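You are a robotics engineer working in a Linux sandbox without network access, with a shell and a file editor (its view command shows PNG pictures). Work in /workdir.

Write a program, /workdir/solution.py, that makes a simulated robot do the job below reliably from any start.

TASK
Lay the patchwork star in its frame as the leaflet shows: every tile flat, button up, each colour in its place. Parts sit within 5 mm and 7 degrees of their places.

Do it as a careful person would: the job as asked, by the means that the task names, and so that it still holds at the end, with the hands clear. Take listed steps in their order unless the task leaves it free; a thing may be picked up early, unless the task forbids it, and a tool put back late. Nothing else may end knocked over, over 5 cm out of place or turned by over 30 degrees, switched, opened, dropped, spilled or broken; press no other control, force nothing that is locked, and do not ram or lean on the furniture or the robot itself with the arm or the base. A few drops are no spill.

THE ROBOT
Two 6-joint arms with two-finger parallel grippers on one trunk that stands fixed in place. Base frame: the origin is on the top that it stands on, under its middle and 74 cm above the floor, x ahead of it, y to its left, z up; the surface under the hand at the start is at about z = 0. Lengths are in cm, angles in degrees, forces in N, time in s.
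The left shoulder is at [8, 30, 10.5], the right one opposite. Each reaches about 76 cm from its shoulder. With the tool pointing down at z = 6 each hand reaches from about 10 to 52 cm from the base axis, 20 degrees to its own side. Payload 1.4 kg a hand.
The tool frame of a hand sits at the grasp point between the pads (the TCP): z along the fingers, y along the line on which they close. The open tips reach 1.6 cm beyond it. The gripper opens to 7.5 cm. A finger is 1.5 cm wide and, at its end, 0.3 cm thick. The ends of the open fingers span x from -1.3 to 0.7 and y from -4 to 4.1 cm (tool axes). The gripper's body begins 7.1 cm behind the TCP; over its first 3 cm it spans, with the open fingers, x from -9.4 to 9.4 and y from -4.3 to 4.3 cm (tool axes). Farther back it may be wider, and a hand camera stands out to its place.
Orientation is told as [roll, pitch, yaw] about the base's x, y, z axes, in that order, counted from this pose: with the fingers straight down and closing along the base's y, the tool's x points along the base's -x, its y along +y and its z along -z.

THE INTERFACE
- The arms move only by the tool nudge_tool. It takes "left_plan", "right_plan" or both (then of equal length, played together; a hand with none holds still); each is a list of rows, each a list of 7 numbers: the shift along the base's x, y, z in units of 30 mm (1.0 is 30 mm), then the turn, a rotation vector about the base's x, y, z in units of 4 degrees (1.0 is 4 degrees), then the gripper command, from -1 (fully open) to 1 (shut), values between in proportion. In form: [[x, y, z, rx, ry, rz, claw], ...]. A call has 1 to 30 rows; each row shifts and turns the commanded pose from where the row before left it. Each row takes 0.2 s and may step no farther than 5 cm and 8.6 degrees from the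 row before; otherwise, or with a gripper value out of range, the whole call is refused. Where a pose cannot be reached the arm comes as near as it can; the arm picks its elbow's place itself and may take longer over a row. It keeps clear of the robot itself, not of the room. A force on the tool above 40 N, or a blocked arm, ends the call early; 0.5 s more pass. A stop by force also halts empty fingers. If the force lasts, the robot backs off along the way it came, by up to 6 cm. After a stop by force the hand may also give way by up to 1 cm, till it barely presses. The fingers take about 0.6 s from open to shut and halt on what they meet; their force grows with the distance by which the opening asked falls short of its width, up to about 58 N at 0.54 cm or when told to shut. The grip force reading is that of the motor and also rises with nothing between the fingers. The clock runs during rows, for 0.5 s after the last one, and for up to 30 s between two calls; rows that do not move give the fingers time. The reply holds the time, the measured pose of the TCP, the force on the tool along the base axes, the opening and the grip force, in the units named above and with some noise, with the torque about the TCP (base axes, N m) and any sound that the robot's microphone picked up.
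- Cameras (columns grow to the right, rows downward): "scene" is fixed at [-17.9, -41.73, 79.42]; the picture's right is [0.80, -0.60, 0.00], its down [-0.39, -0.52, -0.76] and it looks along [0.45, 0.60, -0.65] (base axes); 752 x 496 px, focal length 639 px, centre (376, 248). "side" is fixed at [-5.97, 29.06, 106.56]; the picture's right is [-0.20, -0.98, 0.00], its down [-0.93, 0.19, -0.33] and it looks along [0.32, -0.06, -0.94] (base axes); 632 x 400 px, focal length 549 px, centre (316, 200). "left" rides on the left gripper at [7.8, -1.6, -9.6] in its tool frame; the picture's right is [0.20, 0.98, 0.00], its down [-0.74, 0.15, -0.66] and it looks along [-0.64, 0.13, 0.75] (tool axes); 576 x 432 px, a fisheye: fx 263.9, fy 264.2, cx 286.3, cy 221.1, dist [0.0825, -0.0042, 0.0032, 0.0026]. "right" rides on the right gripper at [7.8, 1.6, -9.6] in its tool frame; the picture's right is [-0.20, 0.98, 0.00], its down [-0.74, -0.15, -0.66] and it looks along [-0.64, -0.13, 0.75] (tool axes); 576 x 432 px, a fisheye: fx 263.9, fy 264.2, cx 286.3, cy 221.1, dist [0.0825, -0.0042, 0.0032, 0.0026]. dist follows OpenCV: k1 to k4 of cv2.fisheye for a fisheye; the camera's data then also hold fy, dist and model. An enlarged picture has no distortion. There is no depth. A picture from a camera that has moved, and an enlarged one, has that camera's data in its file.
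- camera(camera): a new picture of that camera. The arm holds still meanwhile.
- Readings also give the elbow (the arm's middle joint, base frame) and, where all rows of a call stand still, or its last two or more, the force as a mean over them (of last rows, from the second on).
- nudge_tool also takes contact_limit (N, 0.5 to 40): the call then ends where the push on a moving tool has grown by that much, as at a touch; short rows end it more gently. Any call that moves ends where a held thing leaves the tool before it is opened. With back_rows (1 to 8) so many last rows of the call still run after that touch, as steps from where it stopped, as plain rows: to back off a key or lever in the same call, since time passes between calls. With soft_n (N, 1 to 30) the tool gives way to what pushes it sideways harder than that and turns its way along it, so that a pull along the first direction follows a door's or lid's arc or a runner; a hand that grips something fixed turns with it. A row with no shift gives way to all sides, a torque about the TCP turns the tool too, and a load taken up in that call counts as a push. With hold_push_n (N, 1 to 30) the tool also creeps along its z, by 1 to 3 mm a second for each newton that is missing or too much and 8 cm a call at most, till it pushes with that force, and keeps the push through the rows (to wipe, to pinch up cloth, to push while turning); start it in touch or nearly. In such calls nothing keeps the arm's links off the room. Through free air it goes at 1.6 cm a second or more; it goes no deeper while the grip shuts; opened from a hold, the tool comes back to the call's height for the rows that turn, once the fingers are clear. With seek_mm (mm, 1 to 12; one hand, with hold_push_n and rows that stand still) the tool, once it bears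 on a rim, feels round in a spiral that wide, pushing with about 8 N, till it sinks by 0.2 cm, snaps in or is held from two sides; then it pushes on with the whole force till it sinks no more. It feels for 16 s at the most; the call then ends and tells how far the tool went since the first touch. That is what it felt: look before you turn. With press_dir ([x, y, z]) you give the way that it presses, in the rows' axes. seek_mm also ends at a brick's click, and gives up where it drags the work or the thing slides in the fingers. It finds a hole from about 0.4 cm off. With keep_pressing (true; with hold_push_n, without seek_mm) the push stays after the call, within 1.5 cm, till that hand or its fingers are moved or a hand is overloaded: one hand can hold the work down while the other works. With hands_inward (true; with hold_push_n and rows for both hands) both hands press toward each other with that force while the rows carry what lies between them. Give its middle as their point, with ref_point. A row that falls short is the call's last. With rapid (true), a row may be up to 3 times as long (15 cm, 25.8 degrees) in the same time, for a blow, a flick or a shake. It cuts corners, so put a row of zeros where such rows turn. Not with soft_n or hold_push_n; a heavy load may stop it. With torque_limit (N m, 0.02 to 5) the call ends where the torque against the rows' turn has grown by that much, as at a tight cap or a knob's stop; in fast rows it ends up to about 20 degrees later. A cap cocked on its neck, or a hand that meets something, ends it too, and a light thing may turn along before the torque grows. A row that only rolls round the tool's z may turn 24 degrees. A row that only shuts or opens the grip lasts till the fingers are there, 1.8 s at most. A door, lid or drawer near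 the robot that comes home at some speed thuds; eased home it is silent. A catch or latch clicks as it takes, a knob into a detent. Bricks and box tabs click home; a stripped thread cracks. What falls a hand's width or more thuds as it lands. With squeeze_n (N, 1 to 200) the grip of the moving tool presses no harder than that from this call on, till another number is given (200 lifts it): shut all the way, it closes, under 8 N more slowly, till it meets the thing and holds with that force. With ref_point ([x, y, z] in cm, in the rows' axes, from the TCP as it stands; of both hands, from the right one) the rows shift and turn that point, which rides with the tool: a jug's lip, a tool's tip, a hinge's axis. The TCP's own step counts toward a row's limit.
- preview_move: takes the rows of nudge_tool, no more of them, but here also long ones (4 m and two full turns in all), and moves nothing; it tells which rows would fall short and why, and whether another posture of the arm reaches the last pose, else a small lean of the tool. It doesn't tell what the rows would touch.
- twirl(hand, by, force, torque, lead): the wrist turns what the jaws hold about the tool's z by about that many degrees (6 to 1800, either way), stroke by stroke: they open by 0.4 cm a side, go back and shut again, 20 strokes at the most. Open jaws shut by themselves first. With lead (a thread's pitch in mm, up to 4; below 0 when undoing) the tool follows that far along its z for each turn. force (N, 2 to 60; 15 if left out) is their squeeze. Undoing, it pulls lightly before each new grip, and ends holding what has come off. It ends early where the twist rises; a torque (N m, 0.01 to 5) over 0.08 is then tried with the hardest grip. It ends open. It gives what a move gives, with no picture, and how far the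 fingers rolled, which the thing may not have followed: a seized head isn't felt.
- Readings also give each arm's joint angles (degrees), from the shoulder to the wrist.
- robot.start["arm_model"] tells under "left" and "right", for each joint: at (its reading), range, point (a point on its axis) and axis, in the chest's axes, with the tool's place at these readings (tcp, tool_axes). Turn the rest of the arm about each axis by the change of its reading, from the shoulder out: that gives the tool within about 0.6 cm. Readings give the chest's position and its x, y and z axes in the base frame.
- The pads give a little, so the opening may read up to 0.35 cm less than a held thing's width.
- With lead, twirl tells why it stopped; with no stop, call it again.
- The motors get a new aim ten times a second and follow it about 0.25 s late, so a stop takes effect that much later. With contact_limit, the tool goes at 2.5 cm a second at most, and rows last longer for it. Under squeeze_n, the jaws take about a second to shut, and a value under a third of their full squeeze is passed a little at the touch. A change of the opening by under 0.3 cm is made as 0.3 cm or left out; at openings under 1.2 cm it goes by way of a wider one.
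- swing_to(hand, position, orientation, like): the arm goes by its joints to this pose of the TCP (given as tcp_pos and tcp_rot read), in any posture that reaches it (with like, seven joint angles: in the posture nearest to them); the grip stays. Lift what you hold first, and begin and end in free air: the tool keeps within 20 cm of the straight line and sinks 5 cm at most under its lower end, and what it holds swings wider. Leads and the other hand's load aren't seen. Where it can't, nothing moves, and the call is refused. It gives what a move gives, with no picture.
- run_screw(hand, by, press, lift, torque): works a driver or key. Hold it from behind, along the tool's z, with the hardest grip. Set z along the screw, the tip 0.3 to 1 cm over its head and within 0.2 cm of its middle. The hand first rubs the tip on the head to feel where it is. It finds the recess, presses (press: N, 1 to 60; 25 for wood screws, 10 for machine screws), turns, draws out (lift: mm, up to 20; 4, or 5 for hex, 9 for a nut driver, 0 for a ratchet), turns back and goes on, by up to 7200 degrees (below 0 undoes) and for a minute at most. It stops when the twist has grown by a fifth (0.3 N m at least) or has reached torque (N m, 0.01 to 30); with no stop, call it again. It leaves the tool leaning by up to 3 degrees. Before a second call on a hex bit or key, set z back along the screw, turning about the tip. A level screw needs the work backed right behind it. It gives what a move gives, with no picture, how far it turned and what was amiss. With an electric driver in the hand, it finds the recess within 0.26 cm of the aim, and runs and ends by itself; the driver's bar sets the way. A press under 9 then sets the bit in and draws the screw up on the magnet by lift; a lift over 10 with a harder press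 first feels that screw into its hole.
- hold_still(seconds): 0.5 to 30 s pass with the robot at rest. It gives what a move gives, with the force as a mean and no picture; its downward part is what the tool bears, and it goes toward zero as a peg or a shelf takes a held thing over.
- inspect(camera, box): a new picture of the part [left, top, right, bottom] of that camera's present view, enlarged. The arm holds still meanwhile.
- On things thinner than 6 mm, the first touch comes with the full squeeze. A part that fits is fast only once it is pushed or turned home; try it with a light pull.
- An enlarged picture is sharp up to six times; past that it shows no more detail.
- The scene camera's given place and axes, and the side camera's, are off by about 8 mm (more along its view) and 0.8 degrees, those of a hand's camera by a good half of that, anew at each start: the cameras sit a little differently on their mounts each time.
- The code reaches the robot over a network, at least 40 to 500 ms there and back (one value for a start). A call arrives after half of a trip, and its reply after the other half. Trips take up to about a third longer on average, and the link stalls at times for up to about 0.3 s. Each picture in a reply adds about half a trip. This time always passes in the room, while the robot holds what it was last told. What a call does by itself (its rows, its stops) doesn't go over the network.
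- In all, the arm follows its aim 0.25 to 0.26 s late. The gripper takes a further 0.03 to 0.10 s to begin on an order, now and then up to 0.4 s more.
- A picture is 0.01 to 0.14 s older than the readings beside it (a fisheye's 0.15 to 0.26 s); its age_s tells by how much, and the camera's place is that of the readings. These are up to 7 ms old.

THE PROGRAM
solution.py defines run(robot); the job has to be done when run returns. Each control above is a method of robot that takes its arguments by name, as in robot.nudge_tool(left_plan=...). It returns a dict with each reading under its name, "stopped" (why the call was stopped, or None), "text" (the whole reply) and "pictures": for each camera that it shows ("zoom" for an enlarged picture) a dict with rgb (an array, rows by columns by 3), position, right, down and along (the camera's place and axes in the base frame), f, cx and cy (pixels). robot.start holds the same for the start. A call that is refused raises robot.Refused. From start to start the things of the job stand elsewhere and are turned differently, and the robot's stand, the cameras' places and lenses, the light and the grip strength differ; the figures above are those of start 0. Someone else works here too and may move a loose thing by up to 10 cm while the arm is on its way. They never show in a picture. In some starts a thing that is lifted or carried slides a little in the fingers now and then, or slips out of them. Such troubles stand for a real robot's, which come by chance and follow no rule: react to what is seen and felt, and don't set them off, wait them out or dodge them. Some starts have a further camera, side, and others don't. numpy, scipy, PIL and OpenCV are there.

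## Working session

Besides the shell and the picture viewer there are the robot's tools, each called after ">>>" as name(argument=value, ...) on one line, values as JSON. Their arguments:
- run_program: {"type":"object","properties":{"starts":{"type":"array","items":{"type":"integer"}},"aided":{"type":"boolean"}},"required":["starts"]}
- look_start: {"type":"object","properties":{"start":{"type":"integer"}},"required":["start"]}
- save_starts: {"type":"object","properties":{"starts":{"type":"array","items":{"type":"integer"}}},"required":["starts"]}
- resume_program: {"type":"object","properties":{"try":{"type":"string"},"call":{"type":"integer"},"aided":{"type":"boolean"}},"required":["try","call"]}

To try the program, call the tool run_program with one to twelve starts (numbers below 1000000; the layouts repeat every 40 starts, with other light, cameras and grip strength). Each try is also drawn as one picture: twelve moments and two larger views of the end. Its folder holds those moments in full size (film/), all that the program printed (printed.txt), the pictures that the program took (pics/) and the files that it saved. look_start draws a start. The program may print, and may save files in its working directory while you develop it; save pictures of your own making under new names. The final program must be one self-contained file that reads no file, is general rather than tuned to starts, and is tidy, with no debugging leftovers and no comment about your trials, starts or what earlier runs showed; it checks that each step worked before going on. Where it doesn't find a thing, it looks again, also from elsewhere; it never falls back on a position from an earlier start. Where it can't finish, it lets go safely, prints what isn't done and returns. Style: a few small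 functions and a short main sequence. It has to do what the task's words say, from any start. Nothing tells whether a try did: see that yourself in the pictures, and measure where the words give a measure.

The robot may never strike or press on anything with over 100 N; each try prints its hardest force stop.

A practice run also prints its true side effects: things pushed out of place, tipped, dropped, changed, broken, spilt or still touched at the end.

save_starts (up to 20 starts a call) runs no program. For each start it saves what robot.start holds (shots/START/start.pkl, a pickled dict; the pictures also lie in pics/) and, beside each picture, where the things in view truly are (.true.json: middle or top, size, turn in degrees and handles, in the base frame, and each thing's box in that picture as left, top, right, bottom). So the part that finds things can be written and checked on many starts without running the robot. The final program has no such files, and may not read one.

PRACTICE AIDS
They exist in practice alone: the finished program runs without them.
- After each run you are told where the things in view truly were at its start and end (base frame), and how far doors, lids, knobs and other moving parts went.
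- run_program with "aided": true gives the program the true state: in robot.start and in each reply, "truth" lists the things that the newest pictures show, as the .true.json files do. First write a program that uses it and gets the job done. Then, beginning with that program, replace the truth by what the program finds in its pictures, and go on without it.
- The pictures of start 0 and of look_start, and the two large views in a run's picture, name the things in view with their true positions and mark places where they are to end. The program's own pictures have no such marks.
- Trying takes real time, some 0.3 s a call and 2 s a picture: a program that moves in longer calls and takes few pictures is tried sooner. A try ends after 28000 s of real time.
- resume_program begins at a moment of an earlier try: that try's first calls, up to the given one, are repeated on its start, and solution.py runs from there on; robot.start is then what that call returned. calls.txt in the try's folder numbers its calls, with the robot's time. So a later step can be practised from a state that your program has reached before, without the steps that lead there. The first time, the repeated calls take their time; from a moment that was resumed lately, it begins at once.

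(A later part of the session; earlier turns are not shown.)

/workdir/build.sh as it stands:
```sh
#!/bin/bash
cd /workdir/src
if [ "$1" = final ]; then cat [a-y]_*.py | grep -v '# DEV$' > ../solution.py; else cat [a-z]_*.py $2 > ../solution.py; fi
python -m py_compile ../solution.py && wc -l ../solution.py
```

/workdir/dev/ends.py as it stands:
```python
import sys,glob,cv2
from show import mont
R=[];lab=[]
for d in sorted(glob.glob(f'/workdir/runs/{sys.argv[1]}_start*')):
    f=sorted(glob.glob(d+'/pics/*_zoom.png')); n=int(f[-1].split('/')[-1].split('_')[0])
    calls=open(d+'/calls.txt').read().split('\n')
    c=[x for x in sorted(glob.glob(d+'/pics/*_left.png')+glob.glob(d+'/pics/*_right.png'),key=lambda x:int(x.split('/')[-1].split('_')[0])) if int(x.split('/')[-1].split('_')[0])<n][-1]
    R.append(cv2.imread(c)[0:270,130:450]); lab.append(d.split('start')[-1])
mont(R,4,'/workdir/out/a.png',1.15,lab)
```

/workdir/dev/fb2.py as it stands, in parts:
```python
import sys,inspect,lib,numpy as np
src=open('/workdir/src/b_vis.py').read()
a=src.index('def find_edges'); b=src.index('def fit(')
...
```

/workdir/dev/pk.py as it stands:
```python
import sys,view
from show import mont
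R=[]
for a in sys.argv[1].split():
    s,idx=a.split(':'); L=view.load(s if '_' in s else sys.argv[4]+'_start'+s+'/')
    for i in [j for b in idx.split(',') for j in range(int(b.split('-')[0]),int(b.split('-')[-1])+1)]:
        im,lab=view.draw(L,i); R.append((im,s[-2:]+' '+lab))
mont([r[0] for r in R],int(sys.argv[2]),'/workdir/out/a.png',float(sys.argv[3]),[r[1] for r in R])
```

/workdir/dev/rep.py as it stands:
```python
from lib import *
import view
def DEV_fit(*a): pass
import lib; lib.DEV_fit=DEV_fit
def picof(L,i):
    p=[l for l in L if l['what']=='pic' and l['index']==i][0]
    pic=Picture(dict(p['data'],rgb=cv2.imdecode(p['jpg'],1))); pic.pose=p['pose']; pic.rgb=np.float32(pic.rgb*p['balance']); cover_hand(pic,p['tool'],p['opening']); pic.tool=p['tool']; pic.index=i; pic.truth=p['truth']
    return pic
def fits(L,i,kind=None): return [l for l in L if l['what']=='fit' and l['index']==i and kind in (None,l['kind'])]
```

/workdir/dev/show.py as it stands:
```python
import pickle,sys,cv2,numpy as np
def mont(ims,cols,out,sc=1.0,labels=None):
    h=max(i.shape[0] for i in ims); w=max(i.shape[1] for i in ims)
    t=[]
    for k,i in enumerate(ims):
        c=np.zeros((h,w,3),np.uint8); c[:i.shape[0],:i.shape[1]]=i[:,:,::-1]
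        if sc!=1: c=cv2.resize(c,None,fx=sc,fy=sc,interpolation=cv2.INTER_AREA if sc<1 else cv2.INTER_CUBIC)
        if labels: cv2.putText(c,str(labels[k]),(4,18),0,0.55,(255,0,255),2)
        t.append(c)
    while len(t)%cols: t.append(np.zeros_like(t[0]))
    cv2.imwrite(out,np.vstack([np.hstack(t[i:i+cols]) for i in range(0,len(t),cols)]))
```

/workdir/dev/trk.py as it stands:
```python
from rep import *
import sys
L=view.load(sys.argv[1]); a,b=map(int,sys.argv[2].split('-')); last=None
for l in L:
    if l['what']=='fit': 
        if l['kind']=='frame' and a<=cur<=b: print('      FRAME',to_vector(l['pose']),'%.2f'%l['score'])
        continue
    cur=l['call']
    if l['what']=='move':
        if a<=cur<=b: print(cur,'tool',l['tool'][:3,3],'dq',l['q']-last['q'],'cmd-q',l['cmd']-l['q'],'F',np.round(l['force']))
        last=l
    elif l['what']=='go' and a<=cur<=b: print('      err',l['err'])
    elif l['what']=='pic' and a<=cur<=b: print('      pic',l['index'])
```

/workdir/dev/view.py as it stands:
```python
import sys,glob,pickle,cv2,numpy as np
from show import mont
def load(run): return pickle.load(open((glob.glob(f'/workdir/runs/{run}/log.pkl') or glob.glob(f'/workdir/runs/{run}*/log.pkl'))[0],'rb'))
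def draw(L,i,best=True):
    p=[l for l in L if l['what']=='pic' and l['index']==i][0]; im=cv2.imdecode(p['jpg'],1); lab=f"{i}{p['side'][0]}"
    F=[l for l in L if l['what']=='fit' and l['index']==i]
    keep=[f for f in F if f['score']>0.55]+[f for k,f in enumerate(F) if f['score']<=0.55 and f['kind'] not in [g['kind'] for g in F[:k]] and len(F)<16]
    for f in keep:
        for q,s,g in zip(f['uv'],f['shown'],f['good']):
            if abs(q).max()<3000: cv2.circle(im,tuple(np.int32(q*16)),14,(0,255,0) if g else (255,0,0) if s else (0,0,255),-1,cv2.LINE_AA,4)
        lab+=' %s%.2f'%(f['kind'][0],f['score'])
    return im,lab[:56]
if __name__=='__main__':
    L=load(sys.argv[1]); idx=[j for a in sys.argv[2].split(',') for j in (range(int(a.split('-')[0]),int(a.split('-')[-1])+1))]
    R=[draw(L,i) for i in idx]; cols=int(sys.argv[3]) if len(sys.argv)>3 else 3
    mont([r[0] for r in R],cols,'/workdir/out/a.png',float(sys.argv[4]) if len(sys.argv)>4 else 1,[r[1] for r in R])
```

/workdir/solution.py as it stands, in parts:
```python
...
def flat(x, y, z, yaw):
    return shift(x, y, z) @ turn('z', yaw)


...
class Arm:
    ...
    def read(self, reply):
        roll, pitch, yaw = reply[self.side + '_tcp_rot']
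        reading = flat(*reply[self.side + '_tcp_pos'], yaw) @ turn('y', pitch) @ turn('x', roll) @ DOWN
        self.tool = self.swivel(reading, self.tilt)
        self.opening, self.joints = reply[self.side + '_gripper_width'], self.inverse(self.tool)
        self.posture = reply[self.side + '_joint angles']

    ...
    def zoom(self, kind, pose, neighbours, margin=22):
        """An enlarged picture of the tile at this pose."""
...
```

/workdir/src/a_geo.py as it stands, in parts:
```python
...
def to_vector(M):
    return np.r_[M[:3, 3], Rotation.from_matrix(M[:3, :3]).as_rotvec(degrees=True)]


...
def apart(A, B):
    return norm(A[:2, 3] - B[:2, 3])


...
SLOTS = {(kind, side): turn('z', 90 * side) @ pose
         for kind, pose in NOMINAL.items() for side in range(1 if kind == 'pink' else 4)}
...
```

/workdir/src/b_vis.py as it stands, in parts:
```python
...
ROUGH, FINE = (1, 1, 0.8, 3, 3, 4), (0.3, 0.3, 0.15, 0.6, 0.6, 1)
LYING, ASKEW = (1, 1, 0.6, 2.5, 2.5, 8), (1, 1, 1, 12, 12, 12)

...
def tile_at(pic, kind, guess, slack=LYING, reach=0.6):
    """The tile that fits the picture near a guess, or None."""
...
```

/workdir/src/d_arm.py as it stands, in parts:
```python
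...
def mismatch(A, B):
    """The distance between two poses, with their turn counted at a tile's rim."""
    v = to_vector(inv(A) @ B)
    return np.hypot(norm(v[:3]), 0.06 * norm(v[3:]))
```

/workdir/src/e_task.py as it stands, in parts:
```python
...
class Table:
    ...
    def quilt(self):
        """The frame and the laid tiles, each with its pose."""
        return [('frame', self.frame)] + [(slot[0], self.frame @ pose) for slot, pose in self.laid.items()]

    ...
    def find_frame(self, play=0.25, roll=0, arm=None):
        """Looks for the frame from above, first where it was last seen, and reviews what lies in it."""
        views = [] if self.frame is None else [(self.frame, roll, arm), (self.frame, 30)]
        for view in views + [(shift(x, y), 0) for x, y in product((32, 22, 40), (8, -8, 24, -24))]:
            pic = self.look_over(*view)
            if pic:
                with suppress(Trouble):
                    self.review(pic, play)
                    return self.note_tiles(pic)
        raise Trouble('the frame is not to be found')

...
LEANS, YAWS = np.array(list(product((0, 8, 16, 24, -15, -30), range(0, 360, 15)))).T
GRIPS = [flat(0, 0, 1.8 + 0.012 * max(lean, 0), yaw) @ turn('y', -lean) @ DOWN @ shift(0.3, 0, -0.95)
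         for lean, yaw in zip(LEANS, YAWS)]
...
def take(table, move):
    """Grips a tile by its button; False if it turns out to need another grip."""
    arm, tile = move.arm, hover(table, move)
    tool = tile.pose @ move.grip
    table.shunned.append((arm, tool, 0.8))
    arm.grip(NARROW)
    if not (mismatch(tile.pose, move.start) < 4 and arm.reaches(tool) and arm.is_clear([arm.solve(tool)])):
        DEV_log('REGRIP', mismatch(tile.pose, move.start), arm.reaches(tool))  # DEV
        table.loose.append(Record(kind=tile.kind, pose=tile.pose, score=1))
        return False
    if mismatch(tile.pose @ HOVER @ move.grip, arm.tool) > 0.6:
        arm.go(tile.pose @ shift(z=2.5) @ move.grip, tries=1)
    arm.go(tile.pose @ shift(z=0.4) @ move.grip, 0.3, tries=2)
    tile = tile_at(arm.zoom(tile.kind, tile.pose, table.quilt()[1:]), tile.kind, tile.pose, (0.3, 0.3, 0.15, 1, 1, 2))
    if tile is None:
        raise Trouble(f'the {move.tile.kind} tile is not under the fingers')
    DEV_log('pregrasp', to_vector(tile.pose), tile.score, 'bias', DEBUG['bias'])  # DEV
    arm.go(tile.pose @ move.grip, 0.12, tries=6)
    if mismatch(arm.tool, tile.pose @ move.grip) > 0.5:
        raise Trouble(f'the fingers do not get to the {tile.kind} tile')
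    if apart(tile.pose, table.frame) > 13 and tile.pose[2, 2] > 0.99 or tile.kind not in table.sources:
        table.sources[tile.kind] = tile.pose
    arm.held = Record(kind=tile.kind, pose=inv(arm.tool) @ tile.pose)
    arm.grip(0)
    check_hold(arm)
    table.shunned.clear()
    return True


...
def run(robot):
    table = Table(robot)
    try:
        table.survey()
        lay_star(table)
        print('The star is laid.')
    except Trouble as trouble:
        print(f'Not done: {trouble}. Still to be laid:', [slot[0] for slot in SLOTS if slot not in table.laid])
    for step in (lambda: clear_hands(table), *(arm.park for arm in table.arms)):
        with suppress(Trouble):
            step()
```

View /workdir/out/a.png

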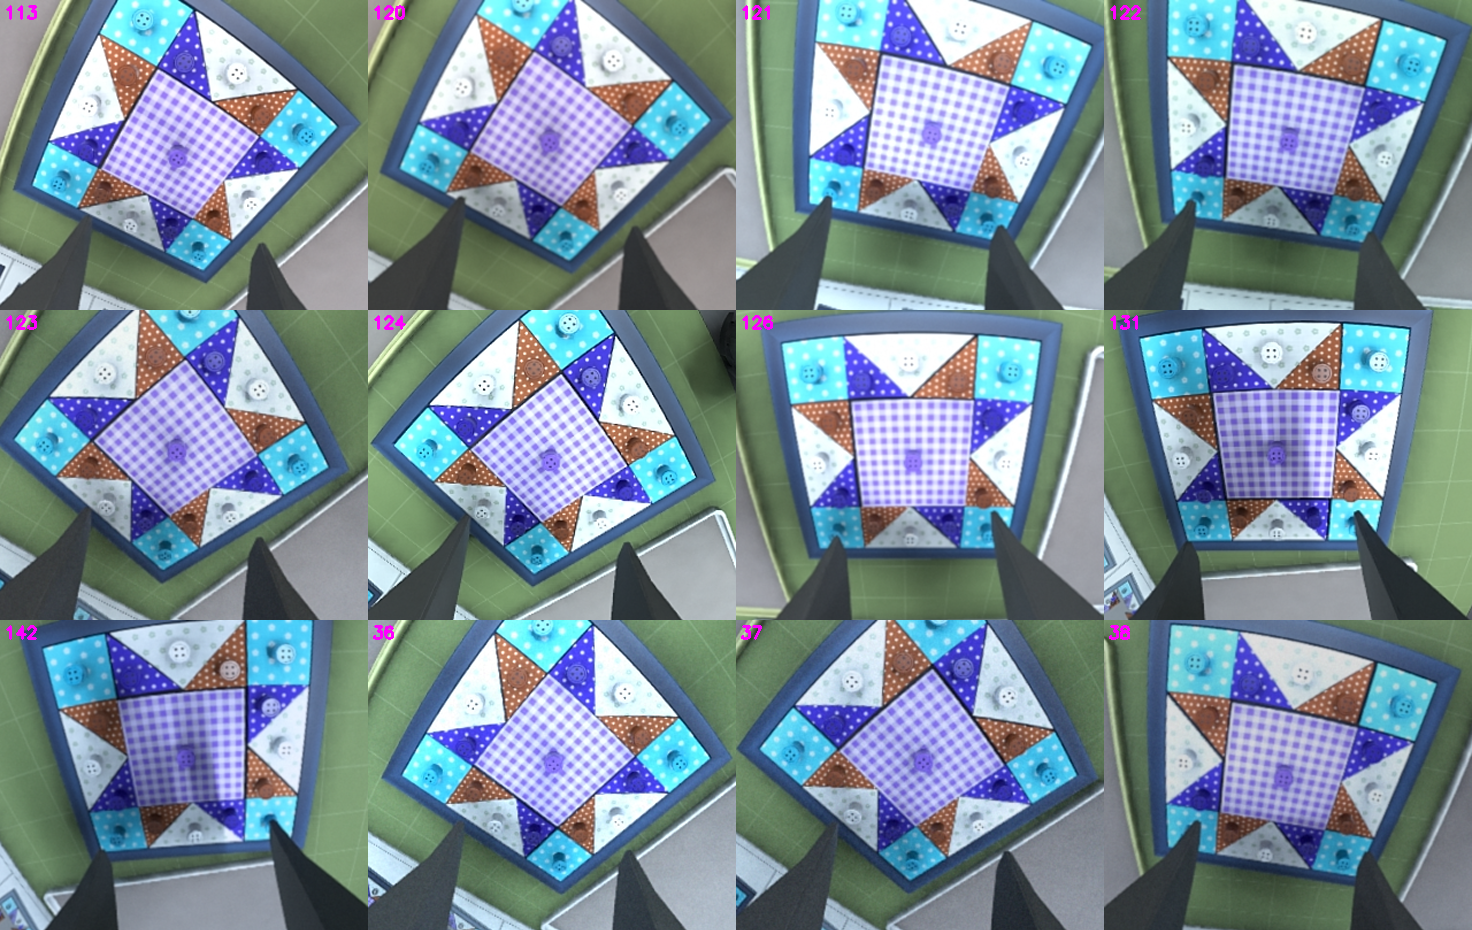

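```bash
cd /workdir/dev; sed -i 's/cv2.imread(c)\[0:270,130:450\]/cv2.imread(c)[0:270,130:450,::-1].copy()/' ends.py; python trk.py 021_start121 321-334; python trk.py 021_start126 718-727; timeout 200 python pk.py "121:87,88,89,90 126:104,105,106,107" 4 0.7 021
```

```text
323 tool [30.   -2.97  8.59] dq [ 33.81  41.4  -34.26   2.98   3.63  -3.12] cmd-q [ 0.07  1.45  0.83 -1.06 -1.01  0.03] F [-1.  0.  3.]
      pic 88
325 tool [29.98 -2.98  8.42] dq [ 0.04  0.28  0.01  0.01 -0.08 -0.04] cmd-q [ 0.02  1.17  0.82 -1.07 -0.93  0.08] F [-2. -2.  2.]
327 tool [29.92 -4.21  6.52] dq [-0.97 -2.07  7.47 -5.51 -0.26  1.68] cmd-q [-0.46 -1.25 -0.06 -0.55 -0.97  1.1 ] F [7. 9. 1.]
      err [-0.15 -0.01 -0.02  0.26 -0.26 -0.01]
328 tool [29.86 -4.18  4.17] dq [ 0.07  1.61  3.09 -3.91  0.03 -0.17] cmd-q [-0.6   1.29  0.27 -0.85 -0.03  0.33] F [-3. -1.  2.]
      err [-0.21  0.04 -0.27 -0.28  0.31 -0.15]
      pic 89
330 tool [29.57 -4.74  5.09] dq [-0.08 -4.52  4.18 -2.48 -0.8  -1.32] cmd-q [-0.44 -1.65  1.12 -1.29 -0.69 -0.7 ] F [7. 7. 2.]
331 tool [29.29 -4.7   4.91] dq [ 0.25 -0.1   0.6  -0.32  0.31  0.15] cmd-q [-0.2  -1.57  0.75 -1.09  0.93  1.17] F [7. 7. 1.]
      err [-0.11  0.13  0.04  0.08 -0.02  0.07]
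332 tool [29.32 -4.71  5.  ] dq [-0.1  -0.3   0.18 -0.19  0.19  0.3 ] cmd-q [-0.1  -1.28  0.57 -0.9   0.74  0.87] F [7. 6. 2.]
333 tool [29.29 -4.7   4.99] dq [ 0.08  0.07 -0.07  0.1  -0.1  -0.08] cmd-q [-0.04 -0.16 -0.29  0.07  0.13  0.15] F [2. 1. 0.]
334 tool [29.28 -4.7   4.99] dq [ 0.05 -0.01  0.01  0.   -0.1  -0.05] cmd-q [-0.09 -0.15 -0.3   0.07  0.23  0.2 ] F [1. 1. 0.]
      pic 104
719 tool [ 20.26 -20.43   7.53] dq [-0.13 -0.    0.14 -0.14  0.    0.03] cmd-q [-0.17  0.88  0.97 -0.61 -0.14 -1.32] F [1. 1. 2.]
721 tool [ 20.17 -20.18   3.56] dq [ 0.65  2.74  7.31 -9.77 -0.2  -2.15] cmd-q [ 0.32  1.08  1.24 -1.31 -1.69 -1.31] F [ 0. -1.  4.]
      err [-0.2   0.02 -0.11 -0.08  0.15  0.08]
      pic 105
723 tool [ 20.31 -20.18   2.81] dq [-0.37  1.43  0.8  -1.97  0.48  1.47] cmd-q [-0.43  1.01  0.93 -0.75  0.61  0.25] F [-0.  3.  4.]
724 tool [ 20.35 -20.26   2.88] dq [-0.06 -0.1  -0.13  0.32 -0.44 -0.94] cmd-q [-0.43  0.03 -1.19  0.86 -1.5  -1.02] F [-1. -0. -4.]
      err [-0.09 -0.03 -0.15 -0.18 -0.06 -0.3 ]
725 tool [ 20.27 -20.29   3.05] dq [ 0.09 -0.02 -0.36  0.73 -0.11 -0.19] cmd-q [-0.53  0.05 -0.82  0.13 -1.39 -0.82] F [-2. -0. -4.]
726 tool [ 20.28 -20.2    3.03] dq [ 0.12  0.03  0.02 -0.18  0.16  0.08] cmd-q [-0.03 -0.11  0.17 -0.06 -0.58 -0.45] F [ 1.  1. -1.]
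727 tool [ 20.26 -20.16   3.03] dq [ 0.14  0.01 -0.01 -0.    0.   -0.04] cmd-q [-0.17 -0.12  0.18 -0.06 -0.58 -0.4 ] F [ 2. -0. -1.]
```

View /workdir/out/a.png

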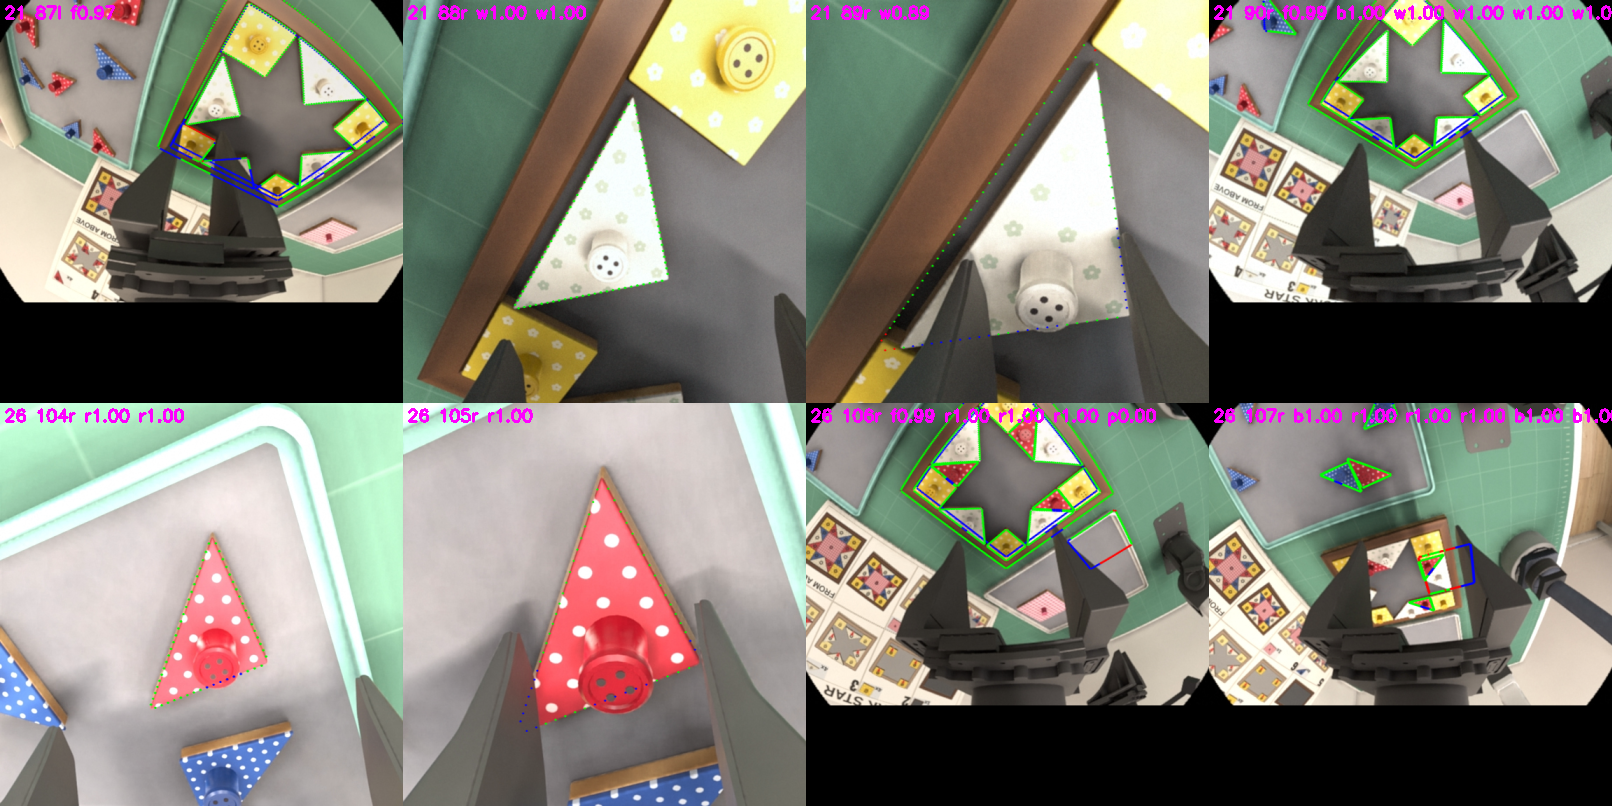

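```bash
cd /workdir/dev; python - <<'E'
import view,glob,re,numpy as np
np.set_printoptions(suppress=True,precision=2,linewidth=200)
L=view.load('021_start126/')
for l in L:
    if l['what']=='move' and 722<=l['call']<=727: print(l['call'],l['opening'])
del L
def vec(l): return np.array([float(x) for x in re.findall(r'\[([^\]]*)\]',l)[1].split()])
R=[]
for f in sorted(glob.glob('/workdir/runs/0[12][019]_start*/log.txt')):
    if int(f.split('/')[-2][:3])<19: continue
    h=p=None
    for l in open(f):
        if '] hover' in l: h=vec(l); p=None
        elif '] pregrasp' in l: p=vec(l); sc=float(l.split(']')[2].split()[0]); tag=l.split(']')[0]
        elif '] held' in l and p is not None: R.append((f.split('/')[-2],tag,h,p,vec(l),sc)); p=None
d=np.array([r[3]-r[2] for r in R]); H=np.array([r[4] for r in R])
print(len(R),'pre-hover',d[:,:5].mean(0),d[:,:5].std(0)); print(np.percentile(d[:,2],[0,1,5,50,95,99,100]))
up=abs(H[:,3:5]).max(1)<4
print('held',up.sum(),H[up,:3].mean(0),H[up,:3].std(0),np.percentile(H[up,2],[0,1,5,25,50,75,95,99,100]))
print(np.corrcoef(d[up,2],H[up,2])[0,1],np.polyfit(d[up,2],H[up,2],1))
for r in R:
    if abs(r[3]-r[2])[2]>.3: print(r[0],r[1],(r[3]-r[2])[:3],r[4][:5],r[5])
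E
```

```text
723 3.3
724 3.3
725 0.0
726 0.0
727 2.8
628 pre-hover [-0.03  0.01  0.   -0.01 -0.04] [0.1  0.12 0.08 0.37 0.4 ]
[-0.38 -0.21 -0.14  0.01  0.12  0.21  0.31]
held 414 [ 0.29  0.03 -2.7 ] [0.09 0.03 0.13] [-3.23 -3.05 -2.84 -2.74 -2.7  -2.66 -2.6  -2.37 -1.35]
-0.12665242720615127 [-0.22 -2.7 ]
019_start16 [156 p41 t311 [ 0.08 -0.01 -0.38] [-0.08  0.03 -2.67  0.94  7.75] 0.81
021_start124 [140 p40 t259 [-0.27  0.23  0.31] [-0.22  0.1  -2.9  -5.25 15.8 ] 0.79
```

```bash
cd /workdir/dev; cat > pg.py <<'E'
from rep import *
import re
cv2.setNumThreads(1)
out=[]
for f in sorted(glob.glob('/workdir/runs/02[01]_start*/log.txt')):
    run=f.split('/')[-2]; idx=[int(l.split()[1][1:]) for l in open(f) if '] pregrasp' in l]; L=view.load(run+'/')
    fr=None; FR={}
    for l in L:
        if l['what']=='fit' and l['kind']=='frame' and l['score']>.8: fr=l
        if l['what']=='pic': FR[l['index']]=fr
    for i in idx:
        pic=picof(L,i); F=fits(L,i)[0]; fr=FR[i]
        pic.neighbours=[(min(SLOTS,key=lambda s:apart(SLOTS[s],M))[0],fr['pose']@M) for M in fr['riders'] if apart(fr['pose']@M,F['guess'])>2]
        a,b=[tile_at(pic,F['kind'],F['guess'],(0.3,0.3,0.15,1,1,2),r) for r in (.3,.6)]
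        if not(a and b) or mismatch(a.pose,b.pose)>.15: print(run,i,F['kind'],*[(to_vector(inv(F['guess'])@t.pose),round(t.score,2)) if t else None for t in (a,b)])
        out.append(1)
print(len(out))
E
timeout 560 python pg.py | sed 's/np.float64//g;s/array//g'
```

```text
021_start120 10 yellow None (([ 0.11, -0.34, -0.22, -0.1 ,  0.26, -0.57]), (0.72))
021_start121 89 white (([-0.02, -0.09, -0.11,  0.43, -0.58, -0.44]), (0.5)) (([ 0.57,  0.57,  0.83, -1.23,  1.82, -1.09]), (0.61))
021_start38 41 yellow None (([-0.03, -0.43, -0.16,  0.42, -0.28, -0.29]), (0.67))
021_start38 143 blue None (([-0.39, -0.31,  0.28, -0.09,  0.01, -0.4 ]), (0.61))
454
```

```bash
cd /workdir/dev; python - <<'E'
import view,numpy as np
np.set_printoptions(suppress=True,precision=1,linewidth=200)
for run,c in (('021_start126',318),('021_start131',234),('020_start102',205)):
    L=view.load(run+'/'); M=[l for l in L if l['what']=='move']
    k=[i for i,l in enumerate(M) if l['call']==c][0]
    for l in M[k-2:k+3]:
        print(run,l['call'],l['side'],'tool',l['tool'][:3,3],'q',l['q'],'cmd',l['cmd'],'F',l['force'])
    print(M[k]['text'][:1500])
E
grep -c "blocked" ../runs/0[12]*/log.txt | grep -v ":0"
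```

```text
021_start126 193 left tool [24.5  6.3  3.9] q [-50.9  19.4  88.  -16.4   0.5   9.5] cmd [-50.8  19.1  87.8 -16.5   0.8   9.4] F [1.1, -0.8, -0.7]
021_start126 194 left tool [24.5  6.2  8.4] q [-51.   17.3  80.2  -6.6   0.6   9.4] cmd [-50.9  15.5  79.   -5.2   0.6   9.4] F [1.1, 0.3, -3.5]
021_start126 318 left tool [ 4.9 16.   8.3] q [-69.    3.6 109.8   4.4 -14.   28.8] cmd [-68.7   5.  111.3   1.6 -13.6  28.3] F [-0.7, 0.6, -0.3]
021_start126 322 left tool [19.7 16.4 15. ] q [-45.3  -2.2  88.7   9.5   0.8   0.4] cmd [-45.1  -1.3  87.7  10.1   1.7  -0.3] F [-5.0, 3.4, -4.3]
021_start126 324 left tool [19.8 16.5 15. ] q [-45.2  -2.2  88.6   9.5   0.9   0.1] cmd [-45.1  -1.3  87.7  10.1   1.7  -0.3] F [-4.1, 0.8, -2.8]
time_s: 455.2
left_tcp_pos: [4.86, 16.0, 8.27]
left_tcp_rot: [2.5, 30.8, -36.0]
left_wrist_force: [-0.7, 0.6, -0.3]
left_torque: [-0.06, 0.02, 0.06]
left_gripper_width: 7.48
left_grip_force: 0.1
left_joint angles: [69.0, 3.6, 0.0, 123.5, 80.6, 76.0, 28.8]
left_elbow: [7.3, 26.6, 36.9]
right_tcp_pos: [26.85, -34.61, 15.06]
right_tcp_rot: [-0.5, -10.6, -12.4]
right_wrist_force: [-0.4, 0.5, -0.6]
right_torque: [0.02, -0.02, -0.02]
right_gripper_width: 2.78
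right_grip_force: 0.0
right_joint angles: [-12.0, -12.6, 0.0, 109.0, 72.9, 90.6, 0.3]
right_elbow: [2.3, -29.2, 36.3]
left joints allow a turn about the tool's z of: [160.0, -80.0]
chest position: [-0.0, -0.01, 10.51]
chest axes: [[1.0, 0.0, 0.0], [0.0, 1.0, 0.0], [0.0, 0.0, 1.0]]
stops so far: 1
stopped in row 19 (left hand): the arm was blocked (arm near the robot's body); the commanded pose is now the measured one
021_start131 225 left tool [25.9 -1.3  4.3] q [-55.9  31.3  69.2 -12.7  -2.2   6. ] cmd [-55.9  31.1  68.9 -12.6  -2.1   6. ] F [2.6, -3.7, 0.6]
021_start131 226 left tool [25.9 -1.1  9. ] q [-55.7  30.2  60.2  -2.4  -2.1   5.9] cmd [-55.8  28.4  59.1  -1.8  -2.1   5.9] F [0.3, -0.8, -5.9]
021_start131 234 left tool [18.1 29.7  9.1] q [ 24.3 -13.3 115.8   2.5 -10.1  33.4] cmd [ 26.5 -16.5 122.3  -0.5  -9.3  30.9] F [-6.0, -1.0, -3.0]
021_start131 238 left tool [25.2 29.9 15. ] q [ -5.3  -4.2  90.1  10.   -2.8 -34.9] cmd [ -5.5  -3.7  89.3  10.1  -1.9 -36. ] F [-5.1, 1.0, -4.4]
021_start131 240 left tool [25.3 29.9 15.1] q [ -5.4  -4.2  89.9  10.   -2.8 -35.2] cmd [ -5.5  -3.7  89.3  10.1  -1.9 -36. ] F [-4.7, -0.1, -4.0]
time_s: 367.4
left_tcp_pos: [18.15, 29.69, 9.13]
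left_tcp_rot: [0.1, 18.0, 59.1]
left_wrist_force: [-6.0, -1.0, -3.0]
left_torque: [-0.02, 0.03, -0.1]
left_gripper_width: 7.48
left_grip_force: 0.1
left_joint angles: [-24.4, -13.3, 0.0, 129.6, 78.8, 80.0, 33.4]
left_elbow: [2.29, 28.31, 36.21]
right_tcp_pos: [26.79, -34.38, 14.79]
right_tcp_rot: [3.1, -9.4, -12.9]
right_wrist_force: [1.1, -0.4, -0.3]
right_torque: [-0.01, 0.05, 0.01]
right_gripper_width: 2.78
right_grip_force: 0.1
right_joint angles: [-14.2, -11.7, 0.0, 109.0, 73.4, 86.7, -1.3]
right_elbow: [2.67, -29.2, 36.4]
left joints allow a turn about the tool's z of: [170.0, -70.0]
chest position: [-0.01, 0.0, 10.5]
chest axes: [[1.0, 0.0, 0.0], [0.0, 1.0, 0.0], [0.0, 0.0, 1.0]]
stops so far: 1
stopped in row 29 (left hand): the arm was blocked (arm near the robot's body); the commanded pose is now the measured one
020_start102 112 right tool [ 35.4 -14.    3.8] q [ 27.7  27.4  77.  -12.6   0.5  -4.1] cmd [ 27.8  27.   77.  -12.9   0.4  -4. ] F [1.4, 2.0, 0.1]
020_start102 113 right tool [ 35.3 -14.    8.5] q [27.8 25.2 69.4 -3.1  0.5 -4.1] cmd [27.8 23.6 67.9 -1.8  0.5 -4. ] F [0.2, -0.4, -3.8]
020_start102 205 right tool [ 16.2 -31.    8.5] q [-32.2  -1.  115.1   6.2  10.9 -19.3] cmd [-33.1  -1.8 120.1   3.1  10.1 -18.2] F [-5.1, 1.4, -1.4]
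020_start102 209 right tool [ 25.1 -30.   15. ] q [-0.7 -2.6 89.1  9.6  1.2  1.1] cmd [-0.3 -1.5 87.8  8.5  0.2  1.8] F [-6.2, -1.8, -3.6]
020_start102 211 right tool [ 25.2 -30.   15. ] q [-0.6 -2.4 88.9  9.5  0.9  1.1] cmd [-0.3 -1.5 87.8  8.5  0.2  1.8] F [-7.0, -1.7, -3.0]
time_s: 308.0
left_tcp_pos: [27.28, 34.76, 14.96]
left_tcp_rot: [-2.1, -12.2, 12.6]
left_wrist_force: [-0.6, 0.2, -0.4]
left_torque: [0.0, 0.03, -0.03]
left_gripper_width: 7.49
left_grip_force: 0.1
left_joint angles: [-14.1, -13.1, 0.0, 109.7, 71.3, 87.6, -1.5]
left_elbow: [2.11, 29.01, 36.2]
right_tcp_pos: [16.18, -31.01, 8.46]
right_tcp_rot: [-0.8, 32.0, -54.7]
right_wrist_force: [-5.1, 1.4, -1.4]
right_torque: [0.0, 0.0, 0.11]
right_gripper_width: 7.49
right_grip_force: 0.1
right_joint angles: [-32.3, -1.0, 0.0, 128.8, 82.4, 79.1, 19.2]
right_elbow: [7.3, -30.8, 36.9]
right joints allow a turn about the tool's z of: [50.0, -120.0]
chest position: [-0.0, -0.01, 10.49]
chest axes: [[1.0, 0.0, 0.0], [0.0, 1.0, 0.0], [0.0, 0.0, 1.0]]
stops so far: 1
stopped in row 27 (right hand): the arm was blocked (arm near the robot's body); the commanded pose is now the measured one
../runs/012_start0/log.txt:2
../runs/013_start22/log.txt:30
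../runs/013_start7/log.txt:2
../runs/016_start62/log.txt:2
../runs/020_start102/log.txt:2
../runs/021_start126/log.txt:2
../runs/021_start131/log.txt:2
```

```bash
cd /workdir; python - <<'E'
p='/workdir/src/e_task.py'; s=open(p).read()
old="""    tile = tile_at(arm.zoom(tile.kind, tile.pose, table.quilt()[1:]), tile.kind, tile.pose, (0.3, 0.3, 0.15, 1, 1, 2))
"""
new="""    pic = arm.zoom(tile.kind, tile.pose, table.quilt()[1:])
    tile = tile_at(pic, tile.kind, tile.pose, SEEN, 0.3) or tile_at(pic, tile.kind, tile.pose, SEEN)
"""
assert old in s; s=s.replace(old,new)
old="GRIPS = [flat(0, 0, 1.8 + 0.012"; assert old in s; s=s.replace(old,"GRIPS = [flat(0, 0, 1.87 + 0.012")
open(p,'w').write(s)
p='/workdir/src/b_vis.py'; s=open(p).read()
old="LYING, ASKEW = (1, 1, 0.6, 2.5, 2.5, 8), (1, 1, 1, 12, 12, 12)"
assert old in s; s=s.replace(old,"SEEN, LYING, ASKEW = (0.3, 0.3, 0.15, 1, 1, 2), (1, 1, 0.6, 2.5, 2.5, 8), (1, 1, 1, 12, 12, 12)")
open(p,'w').write(s)
E
./build.sh final; grep -n "DEV\|DEBUG\|open(\|pickle\|truth" solution.py; python -m pyflakes solution.py 2>&1 | head; awk '{print length}' solution.py | sort -n | uniq -c | tail -12
python - <<'E'
import ast,re
src=open('/workdir/solution.py').read(); T=ast.parse(src)
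names=[n.name for n in ast.walk(T) if isinstance(n,(ast.FunctionDef,ast.ClassDef))]+[t.id for n in T.body if isinstance(n,ast.Assign) for x in n.targets for t in ast.walk(x) if isinstance(t,ast.Name)]
print([n for n in names if len(re.findall(r'\b'+n+r'\b',src))<2])
attrs={n.attr for n in ast.walk(T) if isinstance(n,ast.Attribute) and isinstance(n.ctx,ast.Store)}
loads={n.attr for n in ast.walk(T) if isinstance(n,ast.Attribute) and isinstance(n.ctx,ast.Load)}
print(attrs-loads)
for f in ast.walk(T):
    if isinstance(f,ast.FunctionDef):
        st={n.id for n in ast.walk(f) if isinstance(n,ast.Name) and isinstance(n.ctx,ast.Store)}|{a.arg for a in f.args.args}; ld={n.id for n in ast.walk(f) if isinstance(n,ast.Name) and isinstance(n.ctx,ast.Load)}
        if st-ld-{'_','self'}: print(f.name,st-ld)
print(sorted(((f.end_lineno-f.lineno,f.name) for f in ast.walk(T) if isinstance(f,ast.FunctionDef)),reverse=True)[:8])
E
```

```text
1174 ../solution.py
python3.13: No module named pyflakes
      3 113
      7 114
      7 115
      3 116
      8 117
      4 118
      3 119
      1 120
      6 121
      1 123
      1 126
      1 128
['run']
set()
[(44, 'fit'), (27, 'plan'), (25, 'take'), (23, 'candidates'), (18, 'send'), (17, 'frame_in'), (17, 'find_edges'), (17, 'bare_spot')]
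```

```bash
cd /workdir; python - <<'E'
p='/workdir/src/e_task.py'; s=open(p).read()
old="""    except Trouble as trouble:
        print(f'Not done"""
assert old in s; s=s.replace(old,"""    except (Trouble, robot.Refused) as trouble:
        print(f'Not done""")
old="""        with suppress(Trouble):
            step()"""
assert old in s; s=s.replace(old,"""        with suppress(Trouble, robot.Refused):
            step()""")
open(p,'w').write(s)
E
./build.sh dev; (cd dev; grep -n Refused mock.py; timeout 300 python mock.py 5 | tail -3); ./build.sh final; cp -r src src_bak8; cp solution.py out/final_a.py; tail -22 solution.py
```

```text
1235 ../solution.py
21:    class Refused(Exception): pass
The star is laid.
real 81 cpu 99 sim 776.9000000000187 {'preview_move': (79, 0), 'nudge_tool': (274, 5), 'camera': (75, 7), 'inspect': (102, 10)} from 10:11:19
verdict [0.   0.68]
1174 ../solution.py
            elif len(table.laid) < len(SLOTS):
                lay_next(table)
            else:
                table.examine(most_tilt=4.5 + 0.3 * idle)
                if len(table.laid) == len(SLOTS):
                    return
        except Trouble as mishap:
            trouble = mishap
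    raise trouble or Trouble('the tiles do not stay in their places')


def run(robot):
    table = Table(robot)
    try:
        table.survey()
        lay_star(table)
        print('The star is laid.')
    except (Trouble, robot.Refused) as trouble:
        print(f'Not done: {trouble}. Still to be laid:', [slot[0] for slot in SLOTS if slot not in table.laid])
    for step in (lambda: clear_hands(table), *(arm.park for arm in table.arms)):
        with suppress(Trouble, robot.Refused):
            step()
```

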